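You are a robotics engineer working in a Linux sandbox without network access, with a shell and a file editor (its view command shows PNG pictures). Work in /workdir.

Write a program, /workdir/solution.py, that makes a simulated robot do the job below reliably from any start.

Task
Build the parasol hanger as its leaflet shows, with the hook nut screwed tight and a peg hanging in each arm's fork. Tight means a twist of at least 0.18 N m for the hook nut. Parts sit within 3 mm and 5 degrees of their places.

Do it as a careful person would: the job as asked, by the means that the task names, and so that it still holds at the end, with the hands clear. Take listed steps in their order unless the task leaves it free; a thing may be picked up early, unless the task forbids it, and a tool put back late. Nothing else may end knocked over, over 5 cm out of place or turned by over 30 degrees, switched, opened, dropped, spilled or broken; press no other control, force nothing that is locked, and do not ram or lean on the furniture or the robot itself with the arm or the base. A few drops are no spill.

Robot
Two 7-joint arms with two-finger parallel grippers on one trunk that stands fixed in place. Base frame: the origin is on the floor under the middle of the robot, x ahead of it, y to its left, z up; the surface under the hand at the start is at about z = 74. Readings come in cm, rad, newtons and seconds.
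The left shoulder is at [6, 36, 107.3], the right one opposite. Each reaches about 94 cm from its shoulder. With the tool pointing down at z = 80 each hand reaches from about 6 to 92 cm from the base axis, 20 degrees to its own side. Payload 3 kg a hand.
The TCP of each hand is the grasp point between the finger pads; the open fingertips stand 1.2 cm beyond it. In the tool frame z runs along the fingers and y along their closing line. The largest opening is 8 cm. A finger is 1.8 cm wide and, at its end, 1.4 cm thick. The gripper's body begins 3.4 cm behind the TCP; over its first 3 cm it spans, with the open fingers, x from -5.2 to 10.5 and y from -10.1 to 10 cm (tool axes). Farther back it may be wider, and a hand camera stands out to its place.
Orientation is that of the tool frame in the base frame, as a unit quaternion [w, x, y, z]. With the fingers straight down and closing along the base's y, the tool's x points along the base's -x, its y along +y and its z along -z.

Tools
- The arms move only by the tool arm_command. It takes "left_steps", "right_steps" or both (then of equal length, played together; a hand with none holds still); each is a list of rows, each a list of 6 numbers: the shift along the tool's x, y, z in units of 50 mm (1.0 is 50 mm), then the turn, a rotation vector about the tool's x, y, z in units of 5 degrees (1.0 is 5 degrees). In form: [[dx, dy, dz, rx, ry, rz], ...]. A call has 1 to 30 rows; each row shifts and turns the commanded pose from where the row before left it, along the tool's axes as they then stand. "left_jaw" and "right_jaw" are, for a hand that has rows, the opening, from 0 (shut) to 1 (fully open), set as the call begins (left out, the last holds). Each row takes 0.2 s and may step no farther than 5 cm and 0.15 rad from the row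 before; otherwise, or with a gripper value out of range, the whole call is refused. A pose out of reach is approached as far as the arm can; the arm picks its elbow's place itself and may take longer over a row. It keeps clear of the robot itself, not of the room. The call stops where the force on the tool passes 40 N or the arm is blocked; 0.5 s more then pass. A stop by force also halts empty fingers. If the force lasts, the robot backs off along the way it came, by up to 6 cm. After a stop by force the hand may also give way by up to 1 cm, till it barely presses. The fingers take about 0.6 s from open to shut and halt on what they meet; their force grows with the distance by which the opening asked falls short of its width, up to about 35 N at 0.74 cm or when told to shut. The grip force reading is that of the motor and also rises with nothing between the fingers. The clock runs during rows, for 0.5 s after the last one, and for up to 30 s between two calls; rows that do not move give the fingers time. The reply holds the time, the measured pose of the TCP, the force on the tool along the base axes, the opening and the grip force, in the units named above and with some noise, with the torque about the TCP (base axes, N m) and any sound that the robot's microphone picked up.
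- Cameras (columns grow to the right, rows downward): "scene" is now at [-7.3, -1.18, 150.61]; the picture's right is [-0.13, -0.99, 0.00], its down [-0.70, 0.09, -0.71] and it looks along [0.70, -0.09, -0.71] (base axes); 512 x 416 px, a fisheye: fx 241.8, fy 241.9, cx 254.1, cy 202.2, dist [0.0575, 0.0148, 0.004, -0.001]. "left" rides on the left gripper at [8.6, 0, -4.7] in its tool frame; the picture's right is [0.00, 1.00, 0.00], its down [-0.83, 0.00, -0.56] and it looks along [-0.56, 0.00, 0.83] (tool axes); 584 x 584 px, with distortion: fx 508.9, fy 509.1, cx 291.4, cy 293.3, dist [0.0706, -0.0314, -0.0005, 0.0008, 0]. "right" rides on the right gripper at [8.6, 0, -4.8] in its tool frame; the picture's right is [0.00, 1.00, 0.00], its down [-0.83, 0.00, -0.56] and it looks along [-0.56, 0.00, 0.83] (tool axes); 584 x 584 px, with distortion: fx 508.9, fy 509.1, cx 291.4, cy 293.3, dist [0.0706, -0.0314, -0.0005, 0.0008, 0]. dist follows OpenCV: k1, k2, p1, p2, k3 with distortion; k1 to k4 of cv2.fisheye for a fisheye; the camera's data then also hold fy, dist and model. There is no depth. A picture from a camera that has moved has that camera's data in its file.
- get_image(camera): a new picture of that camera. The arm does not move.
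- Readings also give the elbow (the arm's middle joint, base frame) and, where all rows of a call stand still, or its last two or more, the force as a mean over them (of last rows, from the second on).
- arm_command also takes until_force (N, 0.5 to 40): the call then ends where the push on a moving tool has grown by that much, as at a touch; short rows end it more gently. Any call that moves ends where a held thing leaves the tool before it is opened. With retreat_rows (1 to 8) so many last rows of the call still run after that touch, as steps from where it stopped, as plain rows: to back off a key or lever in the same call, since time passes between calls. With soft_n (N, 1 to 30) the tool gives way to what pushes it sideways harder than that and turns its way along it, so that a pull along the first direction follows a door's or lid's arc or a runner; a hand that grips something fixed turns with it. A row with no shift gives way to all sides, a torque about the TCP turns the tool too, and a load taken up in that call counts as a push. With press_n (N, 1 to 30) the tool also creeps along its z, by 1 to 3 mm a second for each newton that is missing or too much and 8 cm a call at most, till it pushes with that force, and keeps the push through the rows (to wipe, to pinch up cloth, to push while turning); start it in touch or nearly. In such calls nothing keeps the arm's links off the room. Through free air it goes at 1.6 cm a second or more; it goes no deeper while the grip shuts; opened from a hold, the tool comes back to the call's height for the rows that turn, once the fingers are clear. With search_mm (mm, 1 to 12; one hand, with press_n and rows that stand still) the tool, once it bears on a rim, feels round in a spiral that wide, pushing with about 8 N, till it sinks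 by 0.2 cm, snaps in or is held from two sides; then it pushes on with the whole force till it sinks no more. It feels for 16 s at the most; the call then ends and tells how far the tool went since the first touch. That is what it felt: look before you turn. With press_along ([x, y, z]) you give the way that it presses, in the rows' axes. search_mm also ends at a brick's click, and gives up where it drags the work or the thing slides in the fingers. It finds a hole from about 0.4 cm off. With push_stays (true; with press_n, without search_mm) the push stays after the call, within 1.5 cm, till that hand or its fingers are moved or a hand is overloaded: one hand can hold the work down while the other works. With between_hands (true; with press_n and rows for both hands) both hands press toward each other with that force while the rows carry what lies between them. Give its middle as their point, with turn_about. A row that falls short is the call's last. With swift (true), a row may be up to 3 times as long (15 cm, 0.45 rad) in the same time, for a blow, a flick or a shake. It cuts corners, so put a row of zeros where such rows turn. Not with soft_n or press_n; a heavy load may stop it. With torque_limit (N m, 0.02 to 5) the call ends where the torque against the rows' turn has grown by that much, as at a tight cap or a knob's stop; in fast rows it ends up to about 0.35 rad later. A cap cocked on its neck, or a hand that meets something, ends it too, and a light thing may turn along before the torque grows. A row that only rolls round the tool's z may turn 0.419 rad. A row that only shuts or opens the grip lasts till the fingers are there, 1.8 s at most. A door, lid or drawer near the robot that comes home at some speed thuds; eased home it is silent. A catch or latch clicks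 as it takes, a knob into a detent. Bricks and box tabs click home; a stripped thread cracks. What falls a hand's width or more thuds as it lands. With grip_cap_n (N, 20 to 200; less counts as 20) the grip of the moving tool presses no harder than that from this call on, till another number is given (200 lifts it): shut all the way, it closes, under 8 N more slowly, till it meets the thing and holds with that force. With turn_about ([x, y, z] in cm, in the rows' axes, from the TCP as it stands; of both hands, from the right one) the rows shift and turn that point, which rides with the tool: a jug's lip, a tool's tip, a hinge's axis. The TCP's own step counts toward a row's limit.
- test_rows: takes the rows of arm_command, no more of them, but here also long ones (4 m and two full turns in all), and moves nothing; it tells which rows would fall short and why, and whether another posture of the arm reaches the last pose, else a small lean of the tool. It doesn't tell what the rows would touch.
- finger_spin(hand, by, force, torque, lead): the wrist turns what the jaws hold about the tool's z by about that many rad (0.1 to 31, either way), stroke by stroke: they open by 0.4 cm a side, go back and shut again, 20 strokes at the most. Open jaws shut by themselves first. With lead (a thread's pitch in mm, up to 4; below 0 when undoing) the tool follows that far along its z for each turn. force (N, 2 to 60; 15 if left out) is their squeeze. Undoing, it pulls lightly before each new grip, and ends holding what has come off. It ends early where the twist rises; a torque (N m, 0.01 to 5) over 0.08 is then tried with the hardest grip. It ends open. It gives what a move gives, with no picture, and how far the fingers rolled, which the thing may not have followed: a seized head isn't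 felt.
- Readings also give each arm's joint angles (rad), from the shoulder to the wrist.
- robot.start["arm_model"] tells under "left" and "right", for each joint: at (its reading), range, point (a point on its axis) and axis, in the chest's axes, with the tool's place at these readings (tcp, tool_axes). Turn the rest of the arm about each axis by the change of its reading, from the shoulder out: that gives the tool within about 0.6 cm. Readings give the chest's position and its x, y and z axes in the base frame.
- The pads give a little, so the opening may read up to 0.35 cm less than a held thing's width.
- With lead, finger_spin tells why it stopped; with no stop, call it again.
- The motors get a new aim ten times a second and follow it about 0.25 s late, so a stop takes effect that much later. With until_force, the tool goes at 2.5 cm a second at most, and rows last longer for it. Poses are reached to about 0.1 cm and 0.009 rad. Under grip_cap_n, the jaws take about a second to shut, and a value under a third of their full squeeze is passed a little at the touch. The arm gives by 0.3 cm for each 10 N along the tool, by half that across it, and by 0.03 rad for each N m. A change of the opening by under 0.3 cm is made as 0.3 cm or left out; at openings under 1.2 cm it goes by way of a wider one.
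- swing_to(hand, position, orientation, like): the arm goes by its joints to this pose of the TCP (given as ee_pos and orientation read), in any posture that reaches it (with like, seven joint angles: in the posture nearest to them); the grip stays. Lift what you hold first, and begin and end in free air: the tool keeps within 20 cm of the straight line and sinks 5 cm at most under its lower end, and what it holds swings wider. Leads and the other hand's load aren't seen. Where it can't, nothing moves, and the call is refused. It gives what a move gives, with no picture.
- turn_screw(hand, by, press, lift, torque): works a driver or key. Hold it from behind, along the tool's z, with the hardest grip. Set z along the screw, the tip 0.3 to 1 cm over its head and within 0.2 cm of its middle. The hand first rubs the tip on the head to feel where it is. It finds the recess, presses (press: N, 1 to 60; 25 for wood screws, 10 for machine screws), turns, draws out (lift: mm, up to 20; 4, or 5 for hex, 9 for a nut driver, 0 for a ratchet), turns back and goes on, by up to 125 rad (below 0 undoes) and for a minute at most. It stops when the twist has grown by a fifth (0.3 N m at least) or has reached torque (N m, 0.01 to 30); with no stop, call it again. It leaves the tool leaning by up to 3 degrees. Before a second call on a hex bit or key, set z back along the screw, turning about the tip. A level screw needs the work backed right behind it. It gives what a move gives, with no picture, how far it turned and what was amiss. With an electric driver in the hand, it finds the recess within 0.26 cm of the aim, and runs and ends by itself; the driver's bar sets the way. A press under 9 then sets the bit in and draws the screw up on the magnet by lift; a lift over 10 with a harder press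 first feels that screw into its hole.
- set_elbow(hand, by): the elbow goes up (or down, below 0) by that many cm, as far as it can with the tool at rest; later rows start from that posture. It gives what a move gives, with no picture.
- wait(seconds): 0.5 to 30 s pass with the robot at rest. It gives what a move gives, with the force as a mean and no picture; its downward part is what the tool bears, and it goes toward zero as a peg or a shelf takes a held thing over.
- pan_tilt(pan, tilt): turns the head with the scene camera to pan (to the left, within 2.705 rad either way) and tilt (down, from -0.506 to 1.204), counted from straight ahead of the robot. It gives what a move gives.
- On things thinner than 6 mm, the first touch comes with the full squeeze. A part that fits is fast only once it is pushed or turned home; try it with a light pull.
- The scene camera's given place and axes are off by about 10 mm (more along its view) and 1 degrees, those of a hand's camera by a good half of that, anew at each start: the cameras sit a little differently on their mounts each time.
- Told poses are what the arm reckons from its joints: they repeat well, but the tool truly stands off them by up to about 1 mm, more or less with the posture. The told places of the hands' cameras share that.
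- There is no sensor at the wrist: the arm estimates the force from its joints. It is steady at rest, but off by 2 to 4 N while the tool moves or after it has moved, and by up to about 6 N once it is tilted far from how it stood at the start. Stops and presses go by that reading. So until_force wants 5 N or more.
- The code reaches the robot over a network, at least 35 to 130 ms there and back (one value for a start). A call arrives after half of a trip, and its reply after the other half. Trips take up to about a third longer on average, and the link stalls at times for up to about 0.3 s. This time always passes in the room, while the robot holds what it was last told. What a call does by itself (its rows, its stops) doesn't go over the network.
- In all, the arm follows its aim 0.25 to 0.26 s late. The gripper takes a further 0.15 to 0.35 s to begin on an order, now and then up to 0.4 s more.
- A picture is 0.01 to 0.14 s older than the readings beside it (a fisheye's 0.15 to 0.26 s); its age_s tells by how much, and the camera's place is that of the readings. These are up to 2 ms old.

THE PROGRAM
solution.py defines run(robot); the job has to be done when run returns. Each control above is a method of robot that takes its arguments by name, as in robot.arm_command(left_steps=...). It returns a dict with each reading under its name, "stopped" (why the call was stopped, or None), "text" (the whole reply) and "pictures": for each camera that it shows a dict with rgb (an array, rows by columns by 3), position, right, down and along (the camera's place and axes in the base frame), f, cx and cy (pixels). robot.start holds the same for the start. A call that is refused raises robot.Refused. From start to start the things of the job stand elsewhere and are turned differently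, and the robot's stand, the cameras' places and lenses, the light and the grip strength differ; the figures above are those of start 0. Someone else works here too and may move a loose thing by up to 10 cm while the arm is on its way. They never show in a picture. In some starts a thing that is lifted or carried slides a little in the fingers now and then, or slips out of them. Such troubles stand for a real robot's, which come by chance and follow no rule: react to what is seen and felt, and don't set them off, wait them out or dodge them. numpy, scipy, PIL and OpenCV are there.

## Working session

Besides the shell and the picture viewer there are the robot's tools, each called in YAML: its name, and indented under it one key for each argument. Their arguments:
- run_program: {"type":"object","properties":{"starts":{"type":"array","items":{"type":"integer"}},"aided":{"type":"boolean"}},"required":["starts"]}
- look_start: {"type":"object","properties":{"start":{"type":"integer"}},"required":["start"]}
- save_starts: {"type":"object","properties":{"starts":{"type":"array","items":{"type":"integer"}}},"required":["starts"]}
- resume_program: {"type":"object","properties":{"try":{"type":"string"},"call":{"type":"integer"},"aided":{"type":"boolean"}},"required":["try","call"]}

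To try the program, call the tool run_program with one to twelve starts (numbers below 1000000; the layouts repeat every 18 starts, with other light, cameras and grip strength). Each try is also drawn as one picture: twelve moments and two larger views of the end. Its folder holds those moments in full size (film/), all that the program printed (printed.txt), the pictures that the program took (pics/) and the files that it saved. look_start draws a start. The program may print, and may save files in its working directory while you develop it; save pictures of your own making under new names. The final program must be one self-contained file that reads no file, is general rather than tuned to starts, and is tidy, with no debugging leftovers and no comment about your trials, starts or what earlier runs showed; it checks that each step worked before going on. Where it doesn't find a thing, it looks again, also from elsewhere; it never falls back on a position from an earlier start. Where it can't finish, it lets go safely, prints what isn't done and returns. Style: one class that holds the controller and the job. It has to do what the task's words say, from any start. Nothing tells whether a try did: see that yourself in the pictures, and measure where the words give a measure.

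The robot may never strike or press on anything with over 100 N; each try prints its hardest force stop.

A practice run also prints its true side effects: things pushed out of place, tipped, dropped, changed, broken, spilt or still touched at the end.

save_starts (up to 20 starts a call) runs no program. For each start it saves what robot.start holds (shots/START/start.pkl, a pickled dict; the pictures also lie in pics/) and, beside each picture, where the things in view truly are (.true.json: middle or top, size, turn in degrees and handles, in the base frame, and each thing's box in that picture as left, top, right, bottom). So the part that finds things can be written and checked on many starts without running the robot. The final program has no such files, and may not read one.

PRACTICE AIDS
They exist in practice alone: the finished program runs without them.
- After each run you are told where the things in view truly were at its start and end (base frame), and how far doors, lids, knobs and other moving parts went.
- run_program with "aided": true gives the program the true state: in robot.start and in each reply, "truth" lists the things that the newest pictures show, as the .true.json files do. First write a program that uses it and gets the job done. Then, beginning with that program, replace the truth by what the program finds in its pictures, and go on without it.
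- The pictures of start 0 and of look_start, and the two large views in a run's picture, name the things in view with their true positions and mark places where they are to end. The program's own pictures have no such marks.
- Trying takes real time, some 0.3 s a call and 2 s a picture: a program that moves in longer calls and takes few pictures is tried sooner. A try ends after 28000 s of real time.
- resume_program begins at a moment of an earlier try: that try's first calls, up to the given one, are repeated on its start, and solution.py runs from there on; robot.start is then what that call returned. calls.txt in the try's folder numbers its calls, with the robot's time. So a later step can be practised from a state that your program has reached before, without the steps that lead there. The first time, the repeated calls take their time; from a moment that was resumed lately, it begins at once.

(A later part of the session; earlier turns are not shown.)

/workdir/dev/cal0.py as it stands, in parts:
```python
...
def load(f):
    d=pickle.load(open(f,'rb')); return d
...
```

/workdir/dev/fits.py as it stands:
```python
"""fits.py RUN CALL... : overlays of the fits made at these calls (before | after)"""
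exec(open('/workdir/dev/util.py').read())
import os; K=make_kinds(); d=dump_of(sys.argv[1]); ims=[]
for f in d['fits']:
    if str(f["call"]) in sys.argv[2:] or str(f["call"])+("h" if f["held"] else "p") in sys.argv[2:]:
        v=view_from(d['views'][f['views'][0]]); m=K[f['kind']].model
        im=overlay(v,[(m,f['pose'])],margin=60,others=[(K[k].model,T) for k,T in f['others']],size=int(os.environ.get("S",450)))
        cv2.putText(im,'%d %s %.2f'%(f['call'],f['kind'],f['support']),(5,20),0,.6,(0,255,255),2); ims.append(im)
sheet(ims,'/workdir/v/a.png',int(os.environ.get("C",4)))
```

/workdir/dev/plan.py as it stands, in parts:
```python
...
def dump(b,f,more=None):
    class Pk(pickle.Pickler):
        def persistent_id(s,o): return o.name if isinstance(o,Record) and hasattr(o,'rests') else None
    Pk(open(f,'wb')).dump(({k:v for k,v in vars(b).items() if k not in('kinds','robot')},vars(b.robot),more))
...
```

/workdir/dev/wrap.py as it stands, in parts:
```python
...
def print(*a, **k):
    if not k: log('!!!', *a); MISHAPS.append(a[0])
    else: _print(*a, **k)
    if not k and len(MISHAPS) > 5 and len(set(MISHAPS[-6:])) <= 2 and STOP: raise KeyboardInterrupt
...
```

```bash
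cd /workdir; dev/lg 018_start1 84 93 170; echo ...; dev/lg 018_start1 128 139 170; echo ...;  dev/lg 018_start1 428 437 170; S=400 C=3 python3 dev/fits.py 018_start1 92 134 436 135 133 435 91
```

```text
 #84 188.2 r 3 [30.84, 15.76, 83.12] F [2.2, -0.8, 0.1] Tz -0.06 w 3.23 
> confirm arm[30.84 4.02 74.09|0.1 0.3 90.0] 
 = measure arm[30.84 4.02 74.09|0.1 0.3 90.0] -> fit[30.86 3.81 74.40|-0.2 0.8 90.1] sup 0.94 n322
> restage (10)
 = direct_plan (10) -> plan(hub[81.81 16.94 74.09|0.5 -0.5 14.2] left [0.00 -0.00 2.15|180.0 -0.3 165.0] cost 8.2 None) 2.1s
 #87 200.8 swing r [27.93, -50.04, 115.99] F [3.3, -0.1, -0.3] Tz 0.03 w 3.23 dq 0.00
> grasp left hub[81.81 16.94 74.09|0.5 -0.5 14.2] grip[0.00 -0.00 2.15|180.0 -0.3 165.0] [0.00 0.00 7.00|0.0 0.0 0.0]
 #88 201.6 l 1 {'left_jaw': np.float64(0.9567923191816637)} [28.0, 50.0, 115.94] F [0.2, -1.2, 0.4] Tz -0.04 w 7.64 
 #89 205.8 swing l [81.79, 16.73, 87.21] F [-0.5, 0.9, 0.9] Tz 0.03 w 7.64 dq 0.03
 #90 208.2 l 9 {'uf': 10} [81.8, 16.78, 83.24] F [-0.5, -0.9, 0.9] Tz 0.0 w 7.64 
 = measure hub[81.81 16.94 74.09|0.5 -0.5 14.2] -> fit[82.23 18.16 77.34|-178.6 -0.9 15.3] sup 0.08 n548
!!! Mishap: the hub is not where it was
CHECKPOINT 92
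> survey
...
 #128 303.2 swing r [27.96, -50.04, 115.99] F [0.4, -1.0, 1.1] Tz 0.1 w 8.02 dq 0.01
> grasp left hub[82.34 24.66 74.08|0.5 -0.1 5.9] grip[0.00 0.00 2.25|-180.0 -12.3 -150.0] [0.00 0.00 7.00|0.0 0.0 0.0]
 #129 304.5 l 1 {'left_jaw': np.float64(0.9575419245757504)} [28.02, 50.02, 115.98] F [0.1, -0.3, 0.0] Tz -0.01 w 7.71 
 #130 308.7 swing l [82.28, 24.78, 87.33] F [0.5, 0.2, 0.6] Tz 0.2 w 7.71 dq 0.01
 #131 311.1 l 9 {'uf': 10} [82.27, 24.79, 83.32] F [0.1, -0.5, 0.4] Tz 0.01 w 7.71 
 = measure hub[82.34 24.66 74.08|0.5 -0.1 5.9] -> fit[82.25 24.64 74.12|0.1 0.0 6.0] sup 0.77 n1210
 #134 315.8 l 1 [82.2, 24.8, 80.53] F [0.9, 0.0, 0.0] Tz 0.03 w 7.71 
 #135 318.2 l 9 {'uf': 8} [82.14, 24.79, 76.34] F [0.8, 0.1, 0.3] Tz 0.1 w 7.71 
 #136 319.9 l 1 {'left_jaw': 0.0} [82.14, 24.8, 76.32] F [0.8, 0.1, 0.1] Tz 0.12 w 5.89 
 #137 321.1 l 1 {'left_jaw': np.float64(0.9575419245757504)} [82.14, 24.8, 76.32] F [0.7, 0.1, 0.0] Tz 0.12 w 7.68 
 #138 322.4 l 3 [82.12, 24.79, 83.38] F [0.5, -0.4, 0.0] Tz 0.05 w 7.68 
!!! Mishap: the hub was missed by the fingers
CHECKPOINT 138
> survey
...
 = measure_load arm[64.91 12.20 91.30|1.3 -1.4 136.1] -> fit[64.96 11.89 91.45|0.8 0.9 136.2] sup 0.70 n159
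 = measure hub[66.15 10.74 89.12|-0.7 0.2 -90.0] -> fit[65.78 10.95 89.13|1.4 -2.3 -89.8] sup 0.59 n1455
 = misplacement arm[64.96 11.89 91.45|0.8 0.9 136.2] -> 0.28 2.07 2.0 0.0s
 #430 967.0 r 2 [62.44, 14.63, 93.91] F [0.8, -1.9, 1.7] Tz 0.02 w 0.49 
 #431 968.1 r 3 [62.51, 14.65, 94.94] F [1.0, -0.8, -0.6] Tz -0.03 w 0.49 
 #432 969.1 r 1 [62.45, 14.76, 98.4] F [-0.7, -3.3, 1.8] Tz 0.05 w 0.49 
 #433 970.0 swing r [61.93, 14.87, 98.97] F [1.2, -0.1, 0.0] Tz 0.05 w 0.49 dq 0.03
 #434 972.5 r 9 {'uf': 10} [61.93, 14.93, 94.97] F [1.0, -2.1, 0.5] Tz 0.14 w 0.49 
 = measure_load arm[64.68 12.14 92.73|0.6 2.3 135.3] -> fit[64.57 11.96 92.74|0.7 1.7 135.3] sup 0.87 n177
 = measure hub[65.78 10.95 89.13|1.4 -2.3 -89.8] -> fit[66.22 10.65 89.13|0.1 -2.0 -90.1] sup 0.37 n1127
!!! Mishap: the hub is not where it was
CHECKPOINT 436
> put_aside right
> set_down right (54)
```

View /workdir/v/a.png

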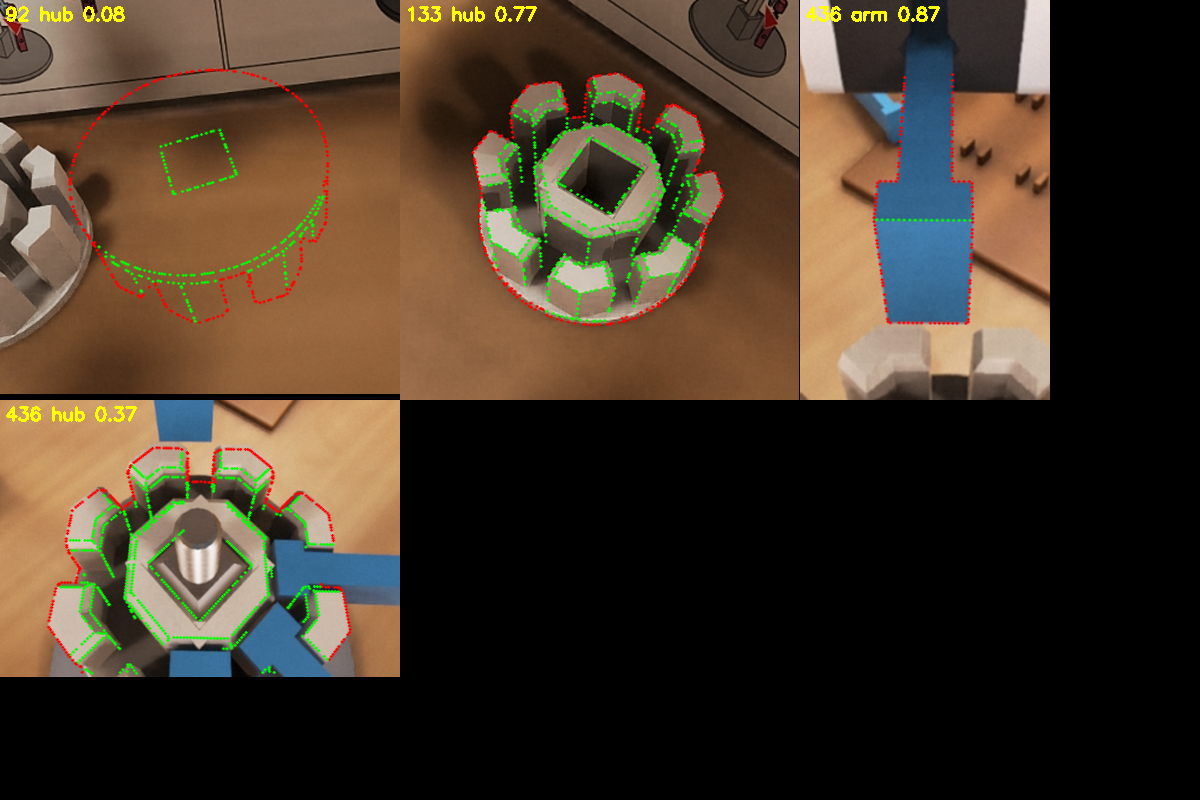

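```bash
cd /workdir; dev/ms 018_start{1,2,9,13,14}; dev/lg 018_start1 992 1000 150; echo ...; dev/lg 018_start1 1262 1270 150; S=400 C=4 python3 dev/fits.py 018_start1 999 1296;cp v/a.png v/b1.png;  S=400 C=4 python3 dev/fits.py 018_start13 1065 1422; cp v/a.png v/b2.png;  S=400 C=4 python3 dev/fits.py 018_start14 842 1040 ; cp v/a.png v/b3.png; python3 -c "
import cv2,numpy as np
I=[cv2.imread(f'v/b{i}.png') for i in (1,2,3)];W=max(i.shape[1] for i in I)
cv2.imwrite('v/a.png',np.vstack([cv2.copyMakeBorder(i,0,0,0,W-i.shape[1],0) for i in I]))"
```

```text
== 018_start1
92:hub is not where it was; 138:hub was missed by the fingers; 436:hub is not where it was; 696:nut needs another grip than was planned; 716:nut is not where it was; 848:nut does not come tight; 999:arm is not where it was; 1269:!!! Mishap: no clear route for the right hand; 1296:arm is not where it was; END real 3240 cpu 639
== 018_start2
439:arm was missed by the fingers; END real 1781 cpu 417
== 018_start9
93:peg needs another grip than was planned; 121:arm was missed by the fingers; 340:arm needs another grip than was planned; 359:!!! Mishap: no clear route for the left hand; END real 1250 cpu 311
== 018_start13
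58:arm was missed by the fingers; 138:nut was missed by the fingers; 273:nut slipped out of the right hand; 1065:arm is not where it was; 1335:peg slipped out of the right hand; 1422:arm is not where it was; END real 3606 cpu 850
== 018_start14
81:arm was missed by the fingers; 379:arm is not where it was; 574:nut does not come tight; 842:arm is not where it was; 975:peg slipped out of the right hand; 1040:arm is not where it was; 1129:!!! Not done: 7 of 8 of the part 'arm' known to be home; 1129:!!! Not done: 0 of 1 of the part 'nut' known to be home; END real 2451 cpu 426
 #992 2051.3 r 9 {'uf': 8} [75.27, -16.67, 82.82] F [1.5, -2.9, 1.0] Tz 0.03 w 3.27 
 #993 2052.7 r 1 {'right_jaw': 0.0} [75.27, -16.69, 82.79] F [1.1, -3.0, 0.5] Tz 0.0 w 1.37 
 #994 2054.3 r 5 [75.26, -16.74, 89.8] F [2.0, -2.7, -0.7] Tz -0.12 w 1.37 
> insert right (8)
 #995 2056.4 swing r [79.72, 0.11, 104.14] F [1.8, -1.1, 0.1] Tz -0.01 w 1.37 dq 0.03
 #996 2057.4 r 2 [79.69, 0.09, 100.23] F [2.9, -2.8, 1.7] Tz 0.07 w 1.37 
 #997 2059.6 r 8 {'uf': 10} [79.72, 0.08, 96.22] F [2.2, -2.9, 1.0] Tz 0.22 w 1.37 
 = measure_load peg[79.70 0.16 88.28|-0.4 -0.4 134.2] -> fit[79.73 0.14 88.41|-2.6 -0.6 133.6] sup 0.59 n373
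 = measure arm[67.04 9.76 89.14|0.4 0.2 -45.9] -> fit[67.09 9.75 89.13|0.4 0.3 -46.1] sup 0.30 n6
!!! Mishap: the arm is not where it was
CHECKPOINT 999
> put_aside right
> set_down right (54)
...
 #1262 2523.1 swing r [77.55, -24.58, 89.97] F [2.7, -4.3, 1.8] Tz -0.09 w 3.34 dq 0.01
 = measure peg[77.44 -24.77 74.94|0.5 1.1 105.9] -> fit[77.48 -24.80 74.76|-1.1 0.9 104.6] sup 0.64 n203
 #1265 2526.1 r 1 [77.37, -24.62, 86.93] F [3.7, -3.0, 0.3] Tz -0.09 w 3.34 
 #1266 2528.5 r 9 {'uf': 8} [77.34, -24.77, 82.76] F [3.0, -3.3, 3.1] Tz -0.06 w 3.34 
 #1267 2529.7 r 1 {'right_jaw': 0.0} [77.34, -24.77, 82.77] F [3.0, -3.4, 3.0] Tz -0.06 w 1.37 
 #1268 2531.3 r 5 [77.28, -24.78, 89.73] F [3.0, -3.9, 1.1] Tz -0.16 w 1.37 
> insert right (2)
 #1269 2535.4 swing r [45.03, -24.97, 119.03] F [3.1, -2.2, -0.8] Tz -0.02 w 1.37 dq 0.01
!!! Mishap: no clear route for the right hand
CHECKPOINT 1269
> put_aside right
> set_down right (54)
```

View /workdir/v/a.png

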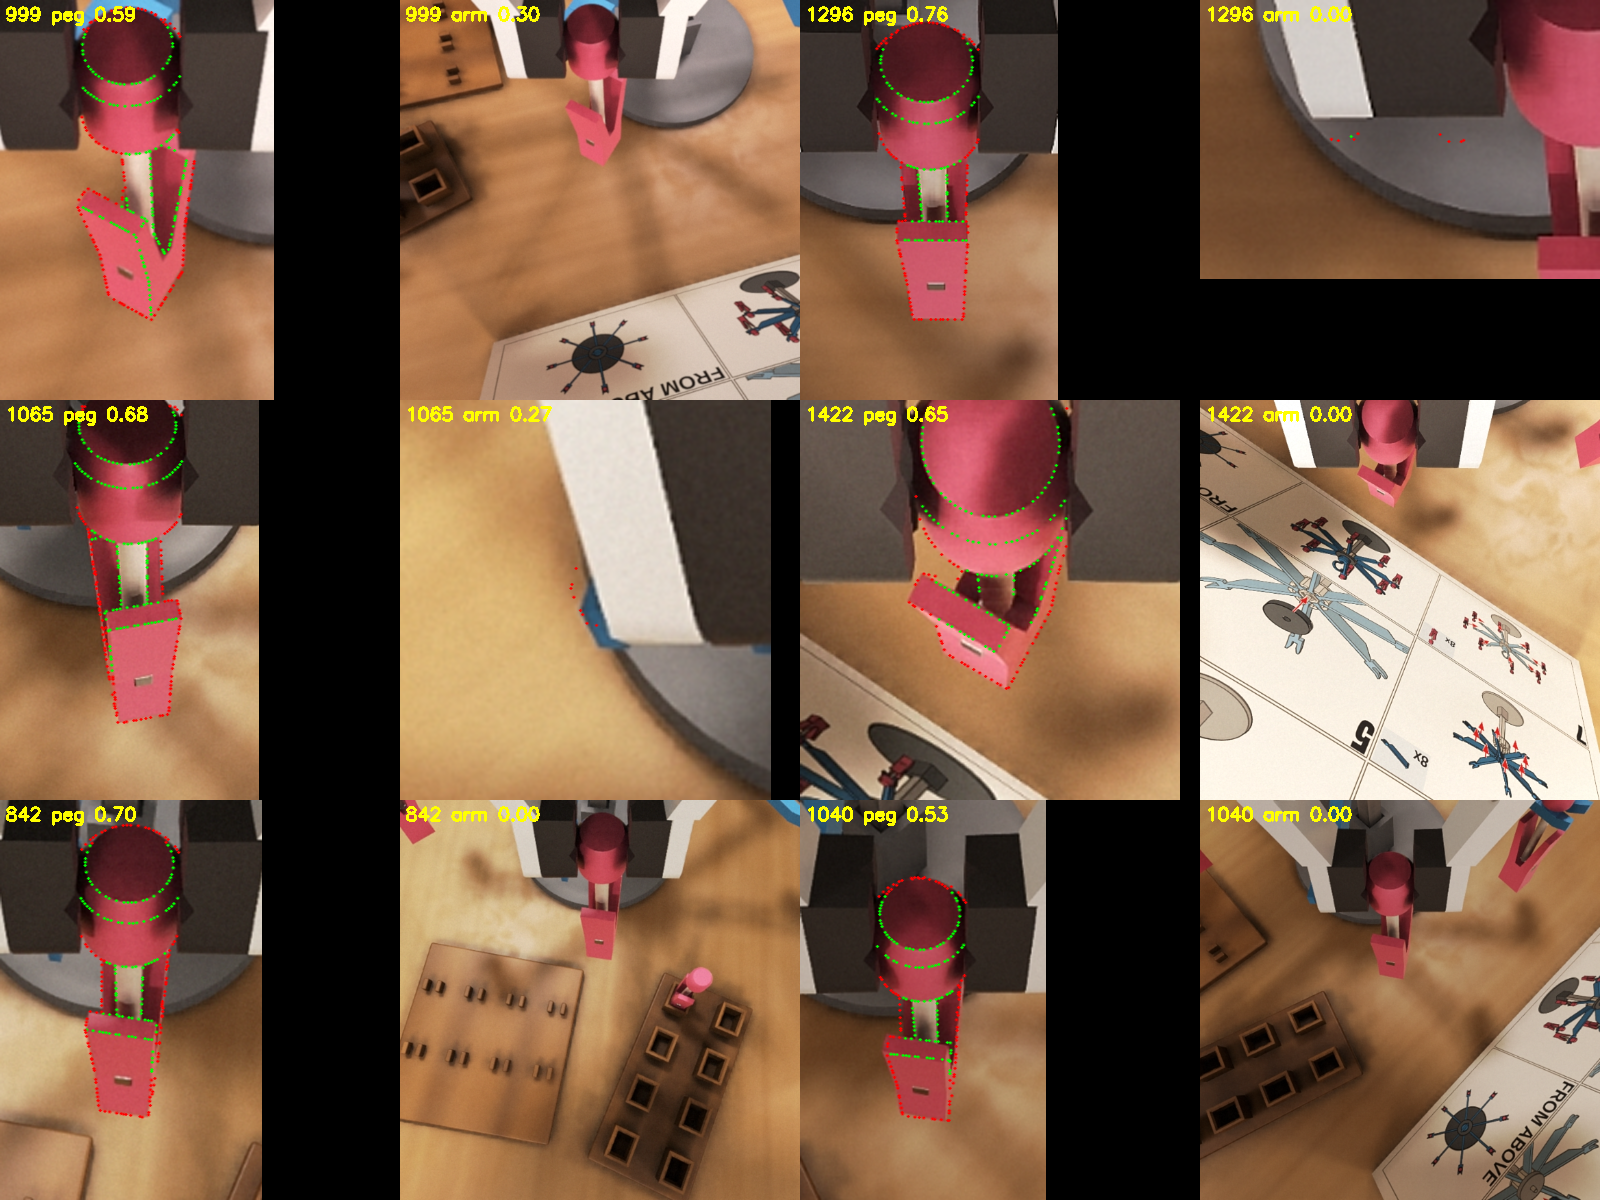

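```bash
cd /workdir; cat dev/route.py; cat dev/plan.py; dev/lg 018_start9 341 366 200; dev/lg 018_start2 432 470 170 | head -70
```

```text
import sys; A=sys.argv[1:]; sys.argv=sys.argv[:1]; exec(open('dev/plan.py').read())
for f in A:
    b,(hn,g)=undump(f); h=[x for x in b.hands if x.name==hn][0]
    sc=b.surroundings(h,h.held); load=apply(inv(h.grip.pose), h.held.kind.model.skin[::2]) if h.held else np.array([(0,0,-2)])
    (q,),(c,)=postures(h.limb,[g]); print(f,hn,'from',h.pose[:3,3],'goal',g[:3,3],'z',g[:3,2],'cost',c,'q',q,'now',h.joints)
    e1=b.exits(h,sc,load,h.pose,h.joints); e2=b.exits(h,sc,load,g,q)
    print(' out',[e[0] for e in e1],'in',[e[0] for e in e2])
    print(' room at in',[round(swing_room(sc,h.limb,e[2],e[2],h.width,load),1) for e in e2],'out',[round(swing_room(sc,h.limb,e[2],e[2],h.width,load),1) for e in e1])
    print(' best swing',max(swing_room(sc,h.limb,a[2],e[2],h.width,load) for a in e1 for e in e2))
"""kinematic dry run of the planner on the surveyed layouts"""
__name__='x'; exec(open('dev/det.py').read())
import os
class Fake:
    class Refused(Exception): pass
    def __init__(s,start):
        s.start=start; chest=frame(start['chest position'],np.transpose(start['chest axes']))
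        s.L={h:make_limb(start['arm_model'][h],chest) for h in('left','right')}; s.q={h:s.L[h].at.copy() for h in s.L}; s.T={h:s.L[h].tool for h in s.L}; s.w={h:8 for h in s.L}; s.short=0
    def reply(s):
        r=dict(stopped=None,text='',t=0)
        for h in s.L:
            *x,w=Rotation.from_matrix(s.T[h][:3,:3]).as_quat()
            r.update({h+'_orientation':[w,*x],h+'_ee_pos':s.T[h][:3,3],h+'_joint angles':s.q[h],h+'_gripper_width':s.w[h],h+'_force':[0,0,0],h+'_ft_torque':[0,0,0]})
        return r
    def wait(s,**k): return s.reply()
    def swing_to(s,hand,position,orientation,like):
        s.T[hand]=frame(position,Rotation.from_quat([*orientation[1:],orientation[0]]).as_matrix()); s.q[hand]=np.array(like); return s.reply()
    def arm_command(s,**k):
        for h in s.L:
            for r in k.get(h+'_steps',[]): s.T[h]=s.T[h]@shift(*(5*np.array(r[:3])))@twist(np.radians(5)*np.array(r[3:]))
            if h+'_steps' in k:
                q,ok=solve_joints(s.L[h],s.T[h][None],s.q[h][None],20); s.q[h]=q[0]; s.short+=not ok[0]
            if h+'_jaw' in k: s.w[h]=8*k[h+'_jaw'] or s.want
        return s.reply()
class Dry(HangerBuilder):
    def look(s,h): return None
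    def measure(s,t,*a,**k): return Record(pose=t.pose,support=1,count=100,covariance=1e-4*np.eye(6))
    def grasp(s,h,t,g,o): s.robot.want=g.width-.1; return super().grasp(h,t,g,o)
    def measure_load(s,*a): pass
    def tighten(s,h): pass
    def fetch(s,p,seats):
        s.out.append(f"{p.thing.kind.name[:2]}{p.hand.name[0].upper()}{'>' if p.passing else ''}{'~' if apart(p.grip.pose,p.grip.entry)[1]>3 else ''}{p.cost:.0f}"); return super().fetch(p,seats)
    def set_down(s,h,p): s.out[-1]+='*'; return super().set_down(h,p)
    def travel(s,h,g,detour=True):
        if not detour: s.out[-1]+='d'
        if detour and not next(s.routes(h,g),None): dump(s,f'/tmp/route{n}.pkl',(h.name,g))
        return super().travel(h,g,detour)
def dump(b,f,more=None):
    class Pk(pickle.Pickler):
        def persistent_id(s,o): return o.name if isinstance(o,Record) and hasattr(o,'rests') else None
    Pk(open(f,'wb')).dump(({k:v for k,v in vars(b).items() if k not in('kinds','robot')},vars(b.robot),more))
def undump(f):
    class Up(pickle.Unpickler):
        def persistent_load(s,n): return K[n]
    v,r,more=Up(open(f,'rb')).load(); b=Dry.__new__(Dry); vars(b).update(v); b.kinds=K; b.robot=Fake.__new__(Fake); vars(b.robot).update(r); return b,more
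for n in map(int,sys.argv[1:]):
    d,V=views_of(n); t=time.time(); b=Dry(Fake(d['start'])); b.out=['']
    b.things=[Record(kind=b.kinds[k],pose=b.grounded(b.kinds[k],p),seat=None,lost=False,number=next(b.numbers)) for k,p in pickle.load(open(f'dev/found{n}.pkl','rb'))]; b.bare=bare_ground(V,74.,b.things)
    try:
        for name in STEPS:
            if name in('post','hub'): b.clear_way()
            while b.of_kind(name,False) and len(b.out)<40: b.add(name)
    except RuntimeError as e:
        dump(b,f'/tmp/fail{n}.pkl',name)
        import traceback; b.out.append(str([f.name+str(f.lineno) for f in traceback.extract_tb(e.__traceback__)][2:]))
        b.out.append('FAIL '+str(e)+str([t.pose[:3,3].round() for t in b.of_kind(name,False)]))
    print(n,' '.join(b.out),f'{time.time()-t:.0f}s short',b.robot.short,flush=True)
    if os.environ.get('WHY') and 'FAIL' in b.out[-1]:
        for th in b.of_kind(name,False):
            sc=b.scene([th]); print('  ',name,th.pose[:3,3].round(),'head',round(heading(th.pose[:3,0])),'picks',len(b.carrying_picks(th)),'spots',len(b.spots(th,np.eye(4))))
            rows=[]
            for h in b.hands:
                G=th.kind.grips+carrying_grips(th,74.,SKEWS[::3])
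                for gi,g in enumerate(G):
                    W=np.array(backed_off([o@th.pose@g.entry for o in [np.eye(4),*LIFT]])); q,c=postures(h.limb,W[:1])
                    if not np.isfinite(c[0]): continue
                    q,ok=solve_joints(h.limb,W,np.tile(q,(5,1)),20)
                    tr=np.array([tool_room(sc,w,g.opening) for w in W]); lr=limb_room(sc,h.limb,q)
                    rows.append((min(tr.min(),lr.min())-5*(not ok.all()),h.name,gi<len(th.kind.grips),round(angle_between(W[0][:3,2],-Z)),round(heading(W[0][:3,0])),tr.round(1),lr.round(1),ok.all()))
            for r in sorted(rows,key=lambda r:-r[0])[:2]: print('      ',*r[1:])
> add arm
 = direct_plan (0) -> None 0.0s
 = passing_plan (0) -> None 0.0s
 = passing_plan (34) -> plan(arm[67.78 34.88 76.95|177.8 0.4 176.0] left [0.29 0.00 0.75|0.0 -0.4 180.0] cost 0.5 ('[4.00 0.00 2.15|180.0 0.0 180.0]', '[44.00 10.75 95.75|-180.0 -89.3 -90.0]')) 1.1s
> grasp left arm[67.78 34.88 76.95|177.8 0.4 176.0] grip[0.29 0.00 0.75|0.0 -0.4 180.0] [0.00 0.00 7.00|0.0 0.0 0.0]
 #342 699.9 l 1 {'left_jaw': np.float64(0.32875)} [67.62, 34.96, 85.37] F [-0.5, 0.7, 1.0] Tz 0.17 w 2.69 
 #343 700.8 swing l [67.52, 34.89, 83.22] F [-1.1, -0.6, -1.2] Tz 0.04 w 2.69 dq 0.02
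 = measure arm[67.78 34.88 76.95|177.8 0.4 176.0] -> fit[67.80 34.86 76.98|179.8 -0.4 176.1] sup 0.68 n279
 #346 703.2 l 1 [67.53, 34.94, 80.38] F [-1.1, 0.8, 0.4] Tz 0.0 w 2.69 
 #347 705.5 l 9 {'uf': 8} [67.54, 34.87, 76.19] F [-1.4, -0.2, 0.1] Tz 0.08 w 2.69 
 #348 706.9 l 1 {'left_jaw': 0.0} [67.53, 34.87, 76.17] F [-1.4, -0.1, 0.1] Tz 0.1 w 0.98 
 #349 708.5 l 5 [67.58, 34.84, 83.14] F [-1.5, 0.7, -0.9] Tz 0.06 w 0.98 
> hand_over left (3)
 = passing_plan (1) -> plan(arm[67.88 34.82 83.89|179.7 -0.5 176.1] left [0.29 0.00 0.75|0.0 -0.4 180.0] cost 0.0 ('[4.00 0.00 2.15|180.0 0.0 180.0]', '[44.00 10.75 95.75|-180.0 -89.3 -90.0]')) 1.0s
 #350 712.9 swing l [44.02, 10.03, 100.05] F [-3.3, -0.8, 0.4] Tz 0.61 w 0.98 dq 0.03
 #351 715.2 l 9 {'uf': 10} [44.01, 10.02, 95.98] F [-3.6, 0.2, 0.8] Tz 0.5 w 0.98 
 = measure_load arm[44.00 10.77 95.70|180.0 -89.4 -90.3] -> fit[44.12 10.63 95.84|78.8 -89.6 10.8] sup 0.07 n55
> grasp right arm[44.00 10.77 95.70|180.0 -89.4 -90.3] grip[4.00 0.00 2.15|180.0 0.0 180.0] [-0.04 -7.00 -0.07|0.0 0.0 0.0]
 #354 718.0 r 1 {'right_jaw': 0.3} [28.0, -50.0, 116.05] F [1.5, -0.4, 0.0] Tz -0.27 w 2.41 
 #355 721.6 swing r [43.97, 1.57, 99.6] F [-0.4, 1.5, -1.4] Tz -0.73 w 2.41 dq 0.03
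 = measure arm[44.02 10.76 95.68|180.0 -89.4 -90.3] -> fit[43.92 12.60 95.85|179.5 -86.7 -89.6] sup 0.44 n317
!!! Mishap: the arm needs another grip than was planned
CHECKPOINT 357
> put_aside left
> set_down left (54)
 #359 732.2 swing l [45.0, 25.03, 119.04] F [-1.5, -0.9, 0.6] Tz 0.1 w 0.98 dq 0.01
!!! Mishap: no clear route for the left hand
CHECKPOINT 359
> put_aside left
> set_down left (54)
 #361 737.8 swing l [44.99, 25.01, 119.03] F [-1.5, -0.9, 0.6] Tz 0.09 w 0.98 dq 0.01
!!! Mishap: no clear route for the left hand
CHECKPOINT 361
> put_aside left
> set_down left (54)
 #363 743.2 swing l [44.99, 25.02, 119.03] F [-1.4, -1.0, 0.5] Tz 0.1 w 0.98 dq 0.01
!!! Mishap: no clear route for the left hand
CHECKPOINT 363
> put_aside left
> set_down left (54)
 #365 748.4 swing l [44.99, 25.01, 119.03] F [-1.4, -0.8, 0.7] Tz 0.07 w 0.98 dq 0.01
!!! Mishap: no clear route for the left hand
Traceback (most recent call last):
 File "solution.py", line 1611, in attempt
 return action(*arguments)
 File "solution.py", line 1716, in g
 return f(self, *a, **k)
 File "solution.py", line 1592, in work
 self.put_aside(laden[0])
 ~~~~~~~~~~~~~~^^^^^^^^^^
 File "solution.py", line 1685, in g
 r = f(self, *a, **k)
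 File "solution.py", line 1513, in put_aside
 return self.set_down(hand, spots)
 ~~~~~~~~~~~~~^^^^^^^^^^^^^
 File "solution.py", line 1685, in g
 r = f(self, *a, **k)
 File "solution.py", line 1496, in set_down
 thing, seat = hand.held, self.line_up(hand, spots)
 ~~~~~~~~~~~~^^^^^^^^^^^^^
 File "solution.py", line 1685, in g
 r = f(self, *a, **k)
 File "solution.py", line 1384, in line_up
 self.travel(hand, self.stations(seat, hand.grip)[-1])
 ~~~~~~~~~~~^^^^^^^^^^^^^^^^^^^^^^^^^^^^^^^^^^^^^^^^^^
 File "solution.py", line 1022, in travel
 self.travel(hand, goal, False)
 ~~~~~~~~~~~^^^^^^^^^^^^^^^^^^^
 File "solution.py", line 1020, in travel
 raise RuntimeError(f"no clear route for the {hand.name} hand")
RuntimeError: no clear route for the left hand

During handling of the above exception, another exception occurred:

Traceback (most recent call last):
 File "solution.py", line 1738, in run
 b = HangerBuilder(Proxy(robot)); b.robot.h = 'left'; MAIN(b)
 ~~~~^^^
 File "solution.py", line 1744, in MAIN
 def MAIN(b): b.build()
 ~~~~~~~^^
 File "solution.py", line 1618, in build
 while idle < PATIENCE and not self.attempt(self.work):
 ~~~~~~~~~~~~^^^^^^^^^^^
 File "solution.py", line 1613, in attempt
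 print(f"Mishap: {mishap}")
 ~~~~~^^^^^^^^^^^^^^^^^^^^^
 File "solution.py", line 1723, in print
 if not k and len(MISHAPS) > 5 and len(set(MISHAPS[-6:])) <= 2 and STOP: raise KeyboardInterrupt
 ^^^^^^^^^^^^^^^^^^^^^^^
KeyboardInterrupt

END real 1250 cpu 311
 leaflet[84.57 -1.18 74.09|-0.0 0.0 -3.5] False False None
 foot[65.99 5.93 74.05|0.4 0.1 0.3] False False None
 arm[66.02 4.22 89.34|0.4 2.0 -89.2] True False True
 arm[81.38 12.85 74.72|-80.8 0.6 -95.1] False False None
 arm[67.50 5.74 89.41|2.0 -0.4 0.8] True False True
 arm[64.50 5.70 89.38|-2.0 0.4 -179.2] True False True
 arm[44.70 25.01 119.78|-179.9 0.6 -0.2] False False None
 arm[66.98 6.74 89.62|1.3 0.2 45.8] True False True
 arm[64.96 4.65 89.35|-1.1 1.7 -134.2] True False True
 nut[70.52 47.52 75.70|-97.0 -2.7 30.3] False False None
 peg[43.91 27.15 74.05|0.2 0.7 88.5] False False None
 peg[78.86 -21.09 74.67|-0.1 0.6 99.1] False False None
 peg[74.41 -21.80 74.70|1.0 -0.1 101.1] False False None
 peg[72.52 -9.60 75.01|-1.4 2.1 96.5] False False None
 peg[77.52 -12.92 74.90|-1.1 1.4 90.4] False False None
 peg[73.87 -17.74 74.69|-0.3 0.8 99.2] False False None
 peg[78.24 -16.92 74.83|-0.6 -0.1 97.0] False False None
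 peg[73.03 -13.58 74.92|0.6 0.5 95.4] False False None
 disc[88.05 37.70 74.12|-0.5 1.7 11.5] False False None
 hub[66.01 5.73 89.07|-2.0 0.4 -179.2] True False True
 post[65.76 5.87 75.05|0.4 -0.9 -179.8] True False True
 #432 936.2 swing r [42.47, -20.78, 90.75] F [-0.5, 0.8, 1.0] Tz 0.07 w 3.53 dq 0.13
 #433 937.3 r 2 [42.47, -20.69, 86.81] F [-0.2, 1.6, 0.3] Tz 0.02 w 3.53 
 #434 939.7 r 9 {'uf': 10} [42.39, -20.75, 82.82] F [-1.5, -0.3, 0.2] Tz 0.1 w 3.53 
 = measure arm[44.11 -19.28 74.51|86.6 -2.3 -114.0] -> fit[44.06 -19.43 74.52|89.2 -3.4 -114.0] sup 0.93 n294
 #437 942.1 r 1 [42.27, -20.84, 79.98] F [-0.3, 0.6, 0.5] Tz 0.12 w 3.53 
 #438 944.7 r 9 {'uf': 8} [42.41, -20.78, 76.23] F [-0.2, 0.5, 0.2] Tz 0.01 w 3.53 STOP9
 #439 945.9 r 3 [42.21, -20.82, 82.76] F [-0.9, 0.5, -0.8] Tz -0.07 w 3.53 
!!! Mishap: the arm was missed by the fingers
CHECKPOINT 439
> survey
 #441 948.8 l 1 {'left_jaw': 1.0} [28.03, 50.02, 116.02] F [-2.7, -1.5, 3.0] Tz 0.13 w 7.99 
 #442 950.4 r 1 {'right_jaw': 1.0} [42.23, -20.81, 82.73] F [-1.2, 0.2, -0.3] Tz -0.09 w 7.99 
 #443 953.1 swing r [27.97, -50.01, 115.99] F [-0.6, 0.7, -0.2] Tz -0.1 w 7.99 dq 0.01
 #444 955.5 swing l [44.36, 34.09, 117.49] F [-1.4, 1.8, 1.6] Tz 0.23 w 7.99 dq 0.02
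 #447 962.0 swing l [71.64, 33.76, 117.49] F [-0.5, -1.7, 3.4] Tz 0.13 w 7.99 dq 0.07
 #450 965.8 swing l [71.71, 5.88, 117.5] F [-1.0, -0.5, 3.3] Tz 0.13 w 7.99 dq 0.01
 #453 970.8 swing l [57.17, 1.73, 117.41] F [-2.3, 0.8, 2.4] Tz -0.28 w 7.99 dq 0.02
 #456 974.9 swing l [44.32, 6.19, 117.47] F [-0.3, 1.4, 4.4] Tz 0.11 w 7.99 dq 0.06
 #459 978.9 swing l [28.0, 50.03, 116.0] F [-0.4, -2.7, 2.4] Tz 0.19 w 7.99 dq 0.00
 #460 981.3 swing r [44.03, -40.08, 116.89] F [-0.6, 0.3, 0.5] Tz 0.04 w 7.99 dq 0.02
 #463 987.8 swing r [71.98, -39.92, 116.87] F [-2.2, -0.9, 0.8] Tz 0.01 w 7.99 dq 0.12
 #466 991.1 swing r [71.96, -11.88, 116.85] F [-2.2, -0.6, 1.4] Tz 0.06 w 7.99 dq 0.01
 #469 995.5 swing r [57.15, -8.0, 116.89] F [-0.1, 0.2, 0.3] Tz 0.0 w 7.99 dq 0.01
```

```bash
cd /workdir; dev/lg 018_start2 476 600 190 | grep -v "^ #" | head -40; grep STOCK runs/018_start2/log.txt | tail -1 | sed 's/\] /]\n/g' | grep -E "arm|hub" | tr '\n' ' '; cat dev/pics.py; S=500 C=3 python3 dev/fits.py 018_start9 353 357 345; cp v/a.png v/b1.png;  S=500 C=3 python3 dev/fits.py 018_start2 436; python3 -c "
import cv2,numpy as np
I=[cv2.imread(f) for f in ('v/b1.png','v/a.png')];W=max(i.shape[1] for i in I)
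cv2.imwrite('v/a.png',np.vstack([cv2.copyMakeBorder(i,0,0,0,W-i.shape[1],0) for i in I]))"
```

```text
 = measure arm[44.09 -19.30 74.75|90.6 -1.4 -114.3] -> fit[44.09 -19.42 74.55|90.4 -3.1 -114.1] sup 0.92 n300
!!! Mishap: the arm was missed by the fingers
CHECKPOINT 482
> survey
> take_stock (10)
 = measure arm[62.54 0.86 89.33|0.1 -0.0 -0.4] -> fit[62.59 0.91 89.31|-1.1 0.5 1.8] sup 0.90 n255
 = measure arm[59.99 1.94 89.33|-0.1 -0.1 134.6] -> fit[60.02 2.03 89.64|1.1 0.3 135.5] sup 0.86 n308
 = measure arm[62.09 -0.20 89.33|0.1 0.1 -45.4] -> fit[62.18 -0.15 89.51|0.8 0.6 -44.7] sup 0.88 n234
 = measure arm[61.03 -0.63 89.33|0.0 0.1 -90.4] -> fit[61.06 -0.67 89.40|-1.2 0.4 -89.3] sup 0.57 n158
 = measure arm[59.54 0.88 89.33|-0.1 0.0 179.6] -> fit[59.48 0.79 89.37|1.1 0.5 -179.9] sup 0.89 n229
 = measure arm[62.11 1.92 89.34|0.1 -0.1 44.6] -> fit[62.15 2.09 89.65|-0.5 0.7 46.1] sup 0.86 n296
 = measure arm[61.05 2.37 89.34|-0.0 -0.1 89.6] -> fit[61.03 2.57 89.70|1.7 0.7 90.9] sup 0.79 n178
 STOCK table 74.00 leaflet[82.34 0.85 74.00|-0.0 0.0 -0.2] foot[61.05 0.90 74.06|-0.0 -0.1 89.6] arm[62.54 0.86 89.33|0.1 -0.0 -0.4]* arm[59.99 1.94 89.33|-0.1 -0.1 134.6]* arm[62.09 -0.20 8
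CHECKPOINT 517
> add arm
 = direct_plan (0) -> None 0.0s
 = passing_plan (24) -> plan(arm[44.14 -19.32 74.66|86.6 -1.0 -114.1] right [2.01 0.83 1.02|90.0 0.0 -1.0] cost 2.3 ('[6.00 0.00 2.45|180.0 -36.0 180.0]', '[53.03 -10.81 101.98|50.9 -24.8 15
> grasp right arm[44.14 -19.32 74.66|86.6 -1.0 -114.1] grip[2.01 0.83 1.02|90.0 0.0 -1.0] [0.00 0.00 7.00|0.0 0.0 0.0]
 = measure arm[44.14 -19.32 74.66|86.6 -1.0 -114.1] -> fit[44.01 -19.57 74.79|89.6 -1.2 -114.0] sup 0.93 n266
!!! Mishap: the arm was missed by the fingers
CHECKPOINT 527
> survey
> take_stock (10)
 = measure arm[62.51 0.82 89.22|0.0 -0.1 -0.8] -> fit[62.60 0.91 89.50|-0.9 0.9 1.5] sup 0.80 n252
 = measure arm[59.96 1.92 89.22|-0.1 0.1 134.2] -> fit[59.96 1.97 89.65|2.0 0.7 135.9] sup 0.85 n230
 = measure arm[62.05 -0.24 89.22|0.1 -0.1 -45.8] -> fit[62.16 -0.18 89.40|0.3 0.4 -44.5] sup 0.60 n312
 = measure arm[60.99 -0.66 89.22|0.1 0.0 -90.8] -> fit[60.97 -0.69 89.59|0.5 1.0 -89.6] sup 0.83 n246
 = measure arm[59.51 0.86 89.21|-0.0 0.1 179.2] -> fit[59.66 0.90 89.60|1.2 0.4 -179.6] sup 0.90 n256
 = measure arm[62.08 1.88 89.22|-0.1 -0.1 44.2] -> fit[62.23 1.99 89.66|-0.8 0.6 46.0] sup 0.88 n224
 = measure arm[61.03 2.34 89.22|-0.1 -0.0 89.2] -> fit[61.10 2.45 89.58|-0.6 0.9 91.3] sup 0.87 n242
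 STOCK table 74.00 leaflet[82.34 0.85 74.00|-0.0 0.0 -0.2] foot[61.04 0.85 73.95|-0.1 -0.0 89.2] arm[62.51 0.82 89.22|0.0 -0.1 -0.8]* arm[59.96 1.92 89.22|-0.1 0.1 134.2]* arm[62.05 -0.24 89
CHECKPOINT 562
> add arm
 = direct_plan (0) -> None 0.0s
 = passing_plan (14) -> None 2.3s
> restage (14)
 = direct_plan (14) -> None 1.4s
 = passing_plan (14) -> None 5.1s
 = direct_plan (14) -> plan(arm[44.85 -20.21 74.50|84.8 -3.2 -97.3] left [5.55 0.94 1.02|-90.0 0.0 164.8] cost 3.8 None) 0.4s
> grasp left arm[44.85 -20.21 74.50|84.8 -3.2 -97.3] grip[5.55 0.94 1.02|-90.0 0.0 164.8] [0.00 0.00 7.00|0.0 0.0 0.0]
arm[62.51 0.95 89.21|-0.0 -0.1 2.0]* arm[59.92 1.92 89.20|-0.1 0.1 137.0]* arm[62.11 -0.13 89.20|0.1 -0.1 -43.0]* arm[61.07 -0.61 89.20|0.1 -0.0 -88.0]* arm[59.52 0.84 89.20|0.0 0.1 -178.0]* arm[62.04 1.99 89.20|-0.1 -0.1 47.0]* arm[60.96 2.39 89.20|-0.1 0.0 92.0]* hub[61.02 0.89 88.88|0.0 0.1 -178.0]* post[61.05 0.89 75.08|-0.0 -0.1 2.0]* arm[44.86 -20.18 74.74|90.4 -1.2 -97.5] """pics.py RUN CALL... : the look pictures at these calls, upright"""
exec(open('/workdir/dev/util.py').read()); import os
d=dump_of(sys.argv[1]); ims=[]
for v in d['views']:
    if str(v['call']) in sys.argv[2:]:
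        im=np.ascontiguousarray(cv2.imdecode(v['pic']['rgb'],1)[::-1,::-1,::-1]); im=cv2.resize(im,(int(os.environ.get('S',450)),)*2,interpolation=cv2.INTER_AREA)
        cv2.putText(im,str(v['call']),(5,20),0,.6,(0,255,255),2); ims.append(im)
sheet(ims,'/workdir/v/a.png',min(len(ims),int(os.environ.get('C',4))))
```

View /workdir/v/a.png

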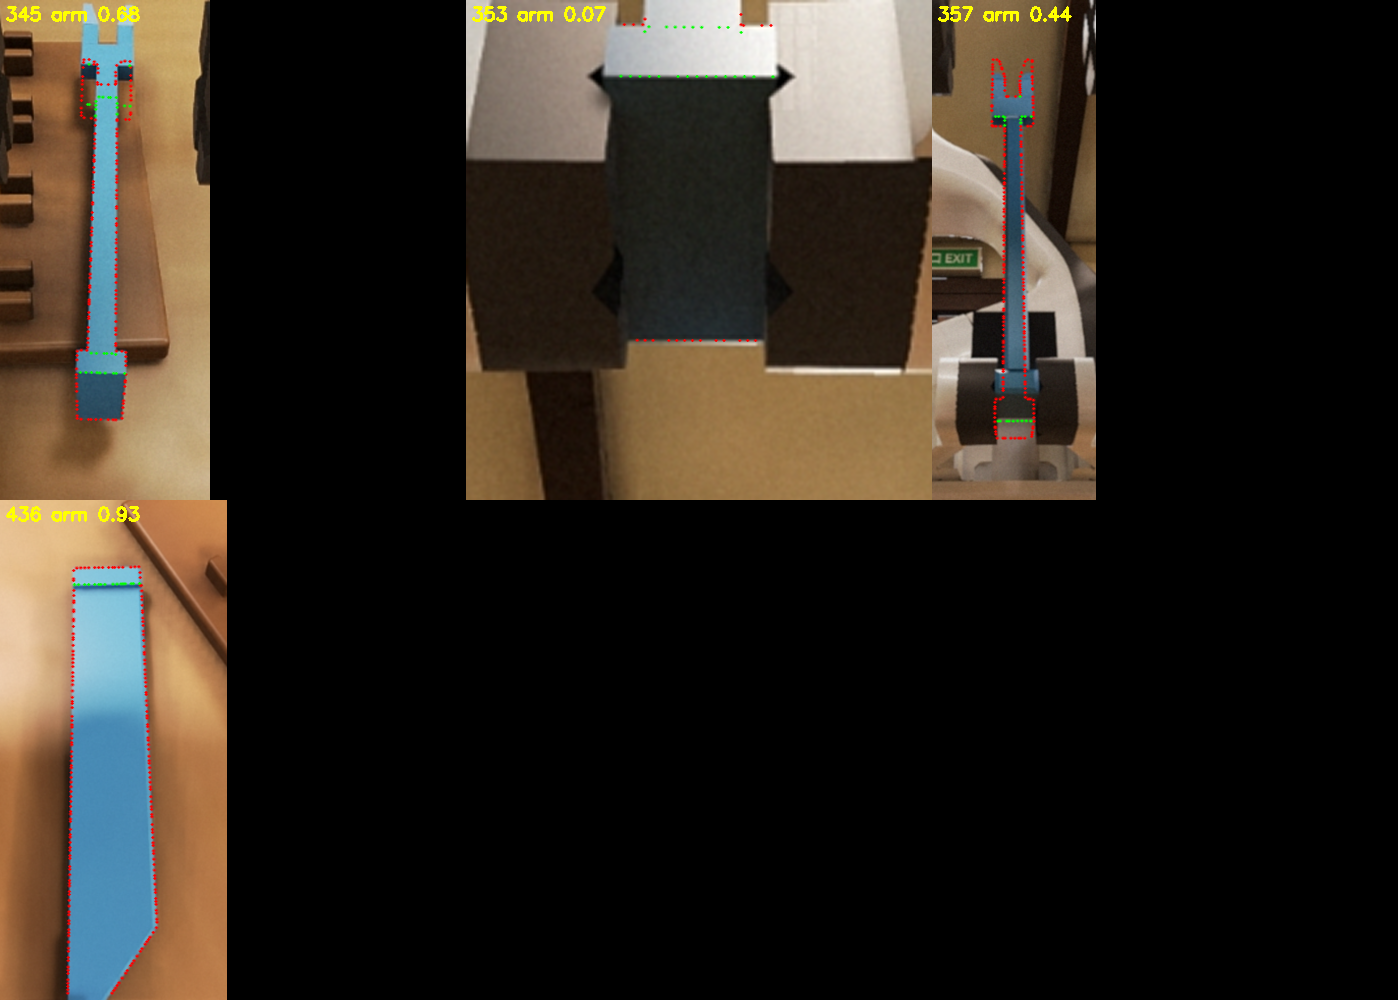

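```bash
cd /workdir; cat > dev/tr.py <<'E'
"""tr.py RUN CALL NAME : truth listed with the look at that call"""
import sys,pickle
d=pickle.load(open(f'/workdir/runs/{sys.argv[1]}/dump.pkl','rb'))
for v in d['views']:
    if str(v['call'])==sys.argv[2]:
        for t in v['truth'] or []:
            if sys.argv[3] in t['name']: print({k:x for k,x in t.items() if k not in('box','boxes')})
E
python3 dev/tr.py 018_start9 345 arm | cut -c1-400; for r in 2:562:720 9:93:122 13:50:59 13:130:139 14:73:82; do IFS=: read a b c <<< $r; echo == $a; dev/lg 018_start$a $b $c 190 | grep -B7 "missed" | grep -E "measure|STOP|jaw': 0.0|missed|uf': 8"; done
```

```text
{'name': 'parasol arm', 'centre': [60.6, 35.5, 75.9], 'size': [14.2, 1.6, 2.2], 'yaw': 176.0, 'tilt': 0, 'foot_top_z': [74.8, 77.0]}
{'name': 'parasol arm', 'centre': [72.1, 11.9, 90.6], 'size': [14.2, 1.6, 2.2], 'yaw': 45.0, 'tilt': 1, 'foot_top_z': [89.5, 91.8]}
{'name': 'parasol arm', 'centre': [81.8, 5.6, 74.7], 'size': [14.2, 1.6, 2.2], 'yaw': -96.0, 'tilt': 90, 'foot_top_z': [73.7, 75.7]}
{'name': 'parasol arm', 'centre': [36.2, 34.0, 75.1], 'size': [14.2, 1.6, 2.2], 'yaw': 118.0, 'tilt': 0, 'foot_top_z': [74.0, 76.2]}
{'name': 'parasol arm', 'centre': [66.1, -2.8, 90.0], 'size': [14.2, 1.6, 2.2], 'yaw': -90.0, 'tilt': 4, 'foot_top_z': [88.3, 91.7]}
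{'name': 'parasol arm', 'centre': [60.0, -0.4, 90.2], 'size': [14.2, 1.6, 2.2], 'yaw': -135.0, 'tilt': 3, 'foot_top_z': [88.7, 91.7]}
{'name': 'parasol arm', 'centre': [74.6, 5.8, 90.3], 'size': [14.2, 1.6, 2.2], 'yaw': 1.0, 'tilt': 3, 'foot_top_z': [88.9, 91.8]}
{'name': 'parasol arm', 'centre': [57.5, 5.7, 90.3], 'size': [14.2, 1.6, 2.2], 'yaw': -180.0, 'tilt': 3, 'foot_top_z': [88.9, 91.8]}
== 2
 = measure arm[44.85 -20.21 74.50|84.8 -3.2 -97.3] -> fit[45.11 -20.15 74.91|87.5 0.3 -97.0] sup 0.69 n397
 #571 1222.2 l 9 {'uf': 8} [43.54, -25.58, 77.15] F [-1.6, 0.8, 3.3] Tz 0.07 w 3.6 STOP9
!!! Mishap: the arm was missed by the fingers
 = measure arm[44.82 -20.18 74.59|87.6 -2.0 -97.1] -> fit[44.86 -20.30 74.51|89.8 -3.3 -97.2] sup 0.82 n295
 #614 1307.0 r 9 {'uf': 8} [43.72, -22.05, 76.18] F [-1.4, 0.4, 1.3] Tz 0.02 w 3.6 STOP9
!!! Mishap: the arm was missed by the fingers
 = measure arm[44.86 -20.18 74.74|90.4 -1.2 -97.5] -> fit[44.81 -20.46 74.74|90.0 -1.0 -97.1] sup 0.86 n262
 #657 1394.1 r 9 {'uf': 8} [43.57, -22.39, 76.0] F [-0.8, 0.5, 1.3] Tz -0.1 w 3.53 STOP9
!!! Mishap: the arm was missed by the fingers
 self.lose(thing, "was missed by the fingers")
RuntimeError: the arm was missed by the fingers
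== 9
 = measure arm[80.87 12.55 74.00|1.2 -0.1 -93.8] -> fit[80.65 12.66 74.41|0.9 1.1 -93.7] sup 0.69 n513
 #118 272.8 r 9 {'uf': 8} [79.42, 0.57, 77.08] F [1.2, 0.8, -0.3] Tz -0.24 w 4.48 
 #119 274.5 r 1 {'right_jaw': 0.0} [79.42, 0.56, 77.09] F [1.3, 0.7, -0.5] Tz -0.24 w 0.0 
!!! Mishap: the arm was missed by the fingers
== 13
 = measure arm[46.41 -9.91 75.42|0.3 3.1 9.7] -> fit[46.07 -9.90 74.37|-0.6 1.0 9.7] sup 0.69 n312
 #57 131.8 l 9 {'uf': 8} [50.18, -9.2, 77.21] F [-3.1, 1.4, 1.0] Tz -0.05 w 2.37 STOP9
!!! Mishap: the arm was missed by the fingers
== 13
 = measure nut[85.88 -19.44 75.76|-99.7 -11.3 92.6] -> fit[85.75 -19.29 75.80|-101.3 -11.1 92.6] sup 0.59 n376
 #135 351.9 r 9 {'uf': 8} [84.71, -19.01, 76.81] F [1.0, 0.7, 0.6] Tz -0.07 w 6.12 
 #136 353.6 r 1 {'right_jaw': 0.0} [84.65, -19.01, 76.78] F [0.9, 1.0, 0.4] Tz -0.11 w 3.27 
!!! Mishap: the nut was missed by the fingers
== 14
 = measure arm[65.84 8.31 74.22|0.5 -0.1 -177.0] -> fit[65.95 8.29 74.27|0.5 0.6 -177.0] sup 0.94 n295
 #78 166.5 l 9 {'uf': 8} [53.87, 7.66, 76.26] F [0.4, -0.2, 1.3] Tz 0.17 w 3.21 
 #79 167.9 l 1 {'left_jaw': 0.0} [53.94, 7.52, 76.71] F [-1.0, -1.4, 8.5] Tz -0.11 w 0.46 
!!! Mishap: the arm was missed by the fingers
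```

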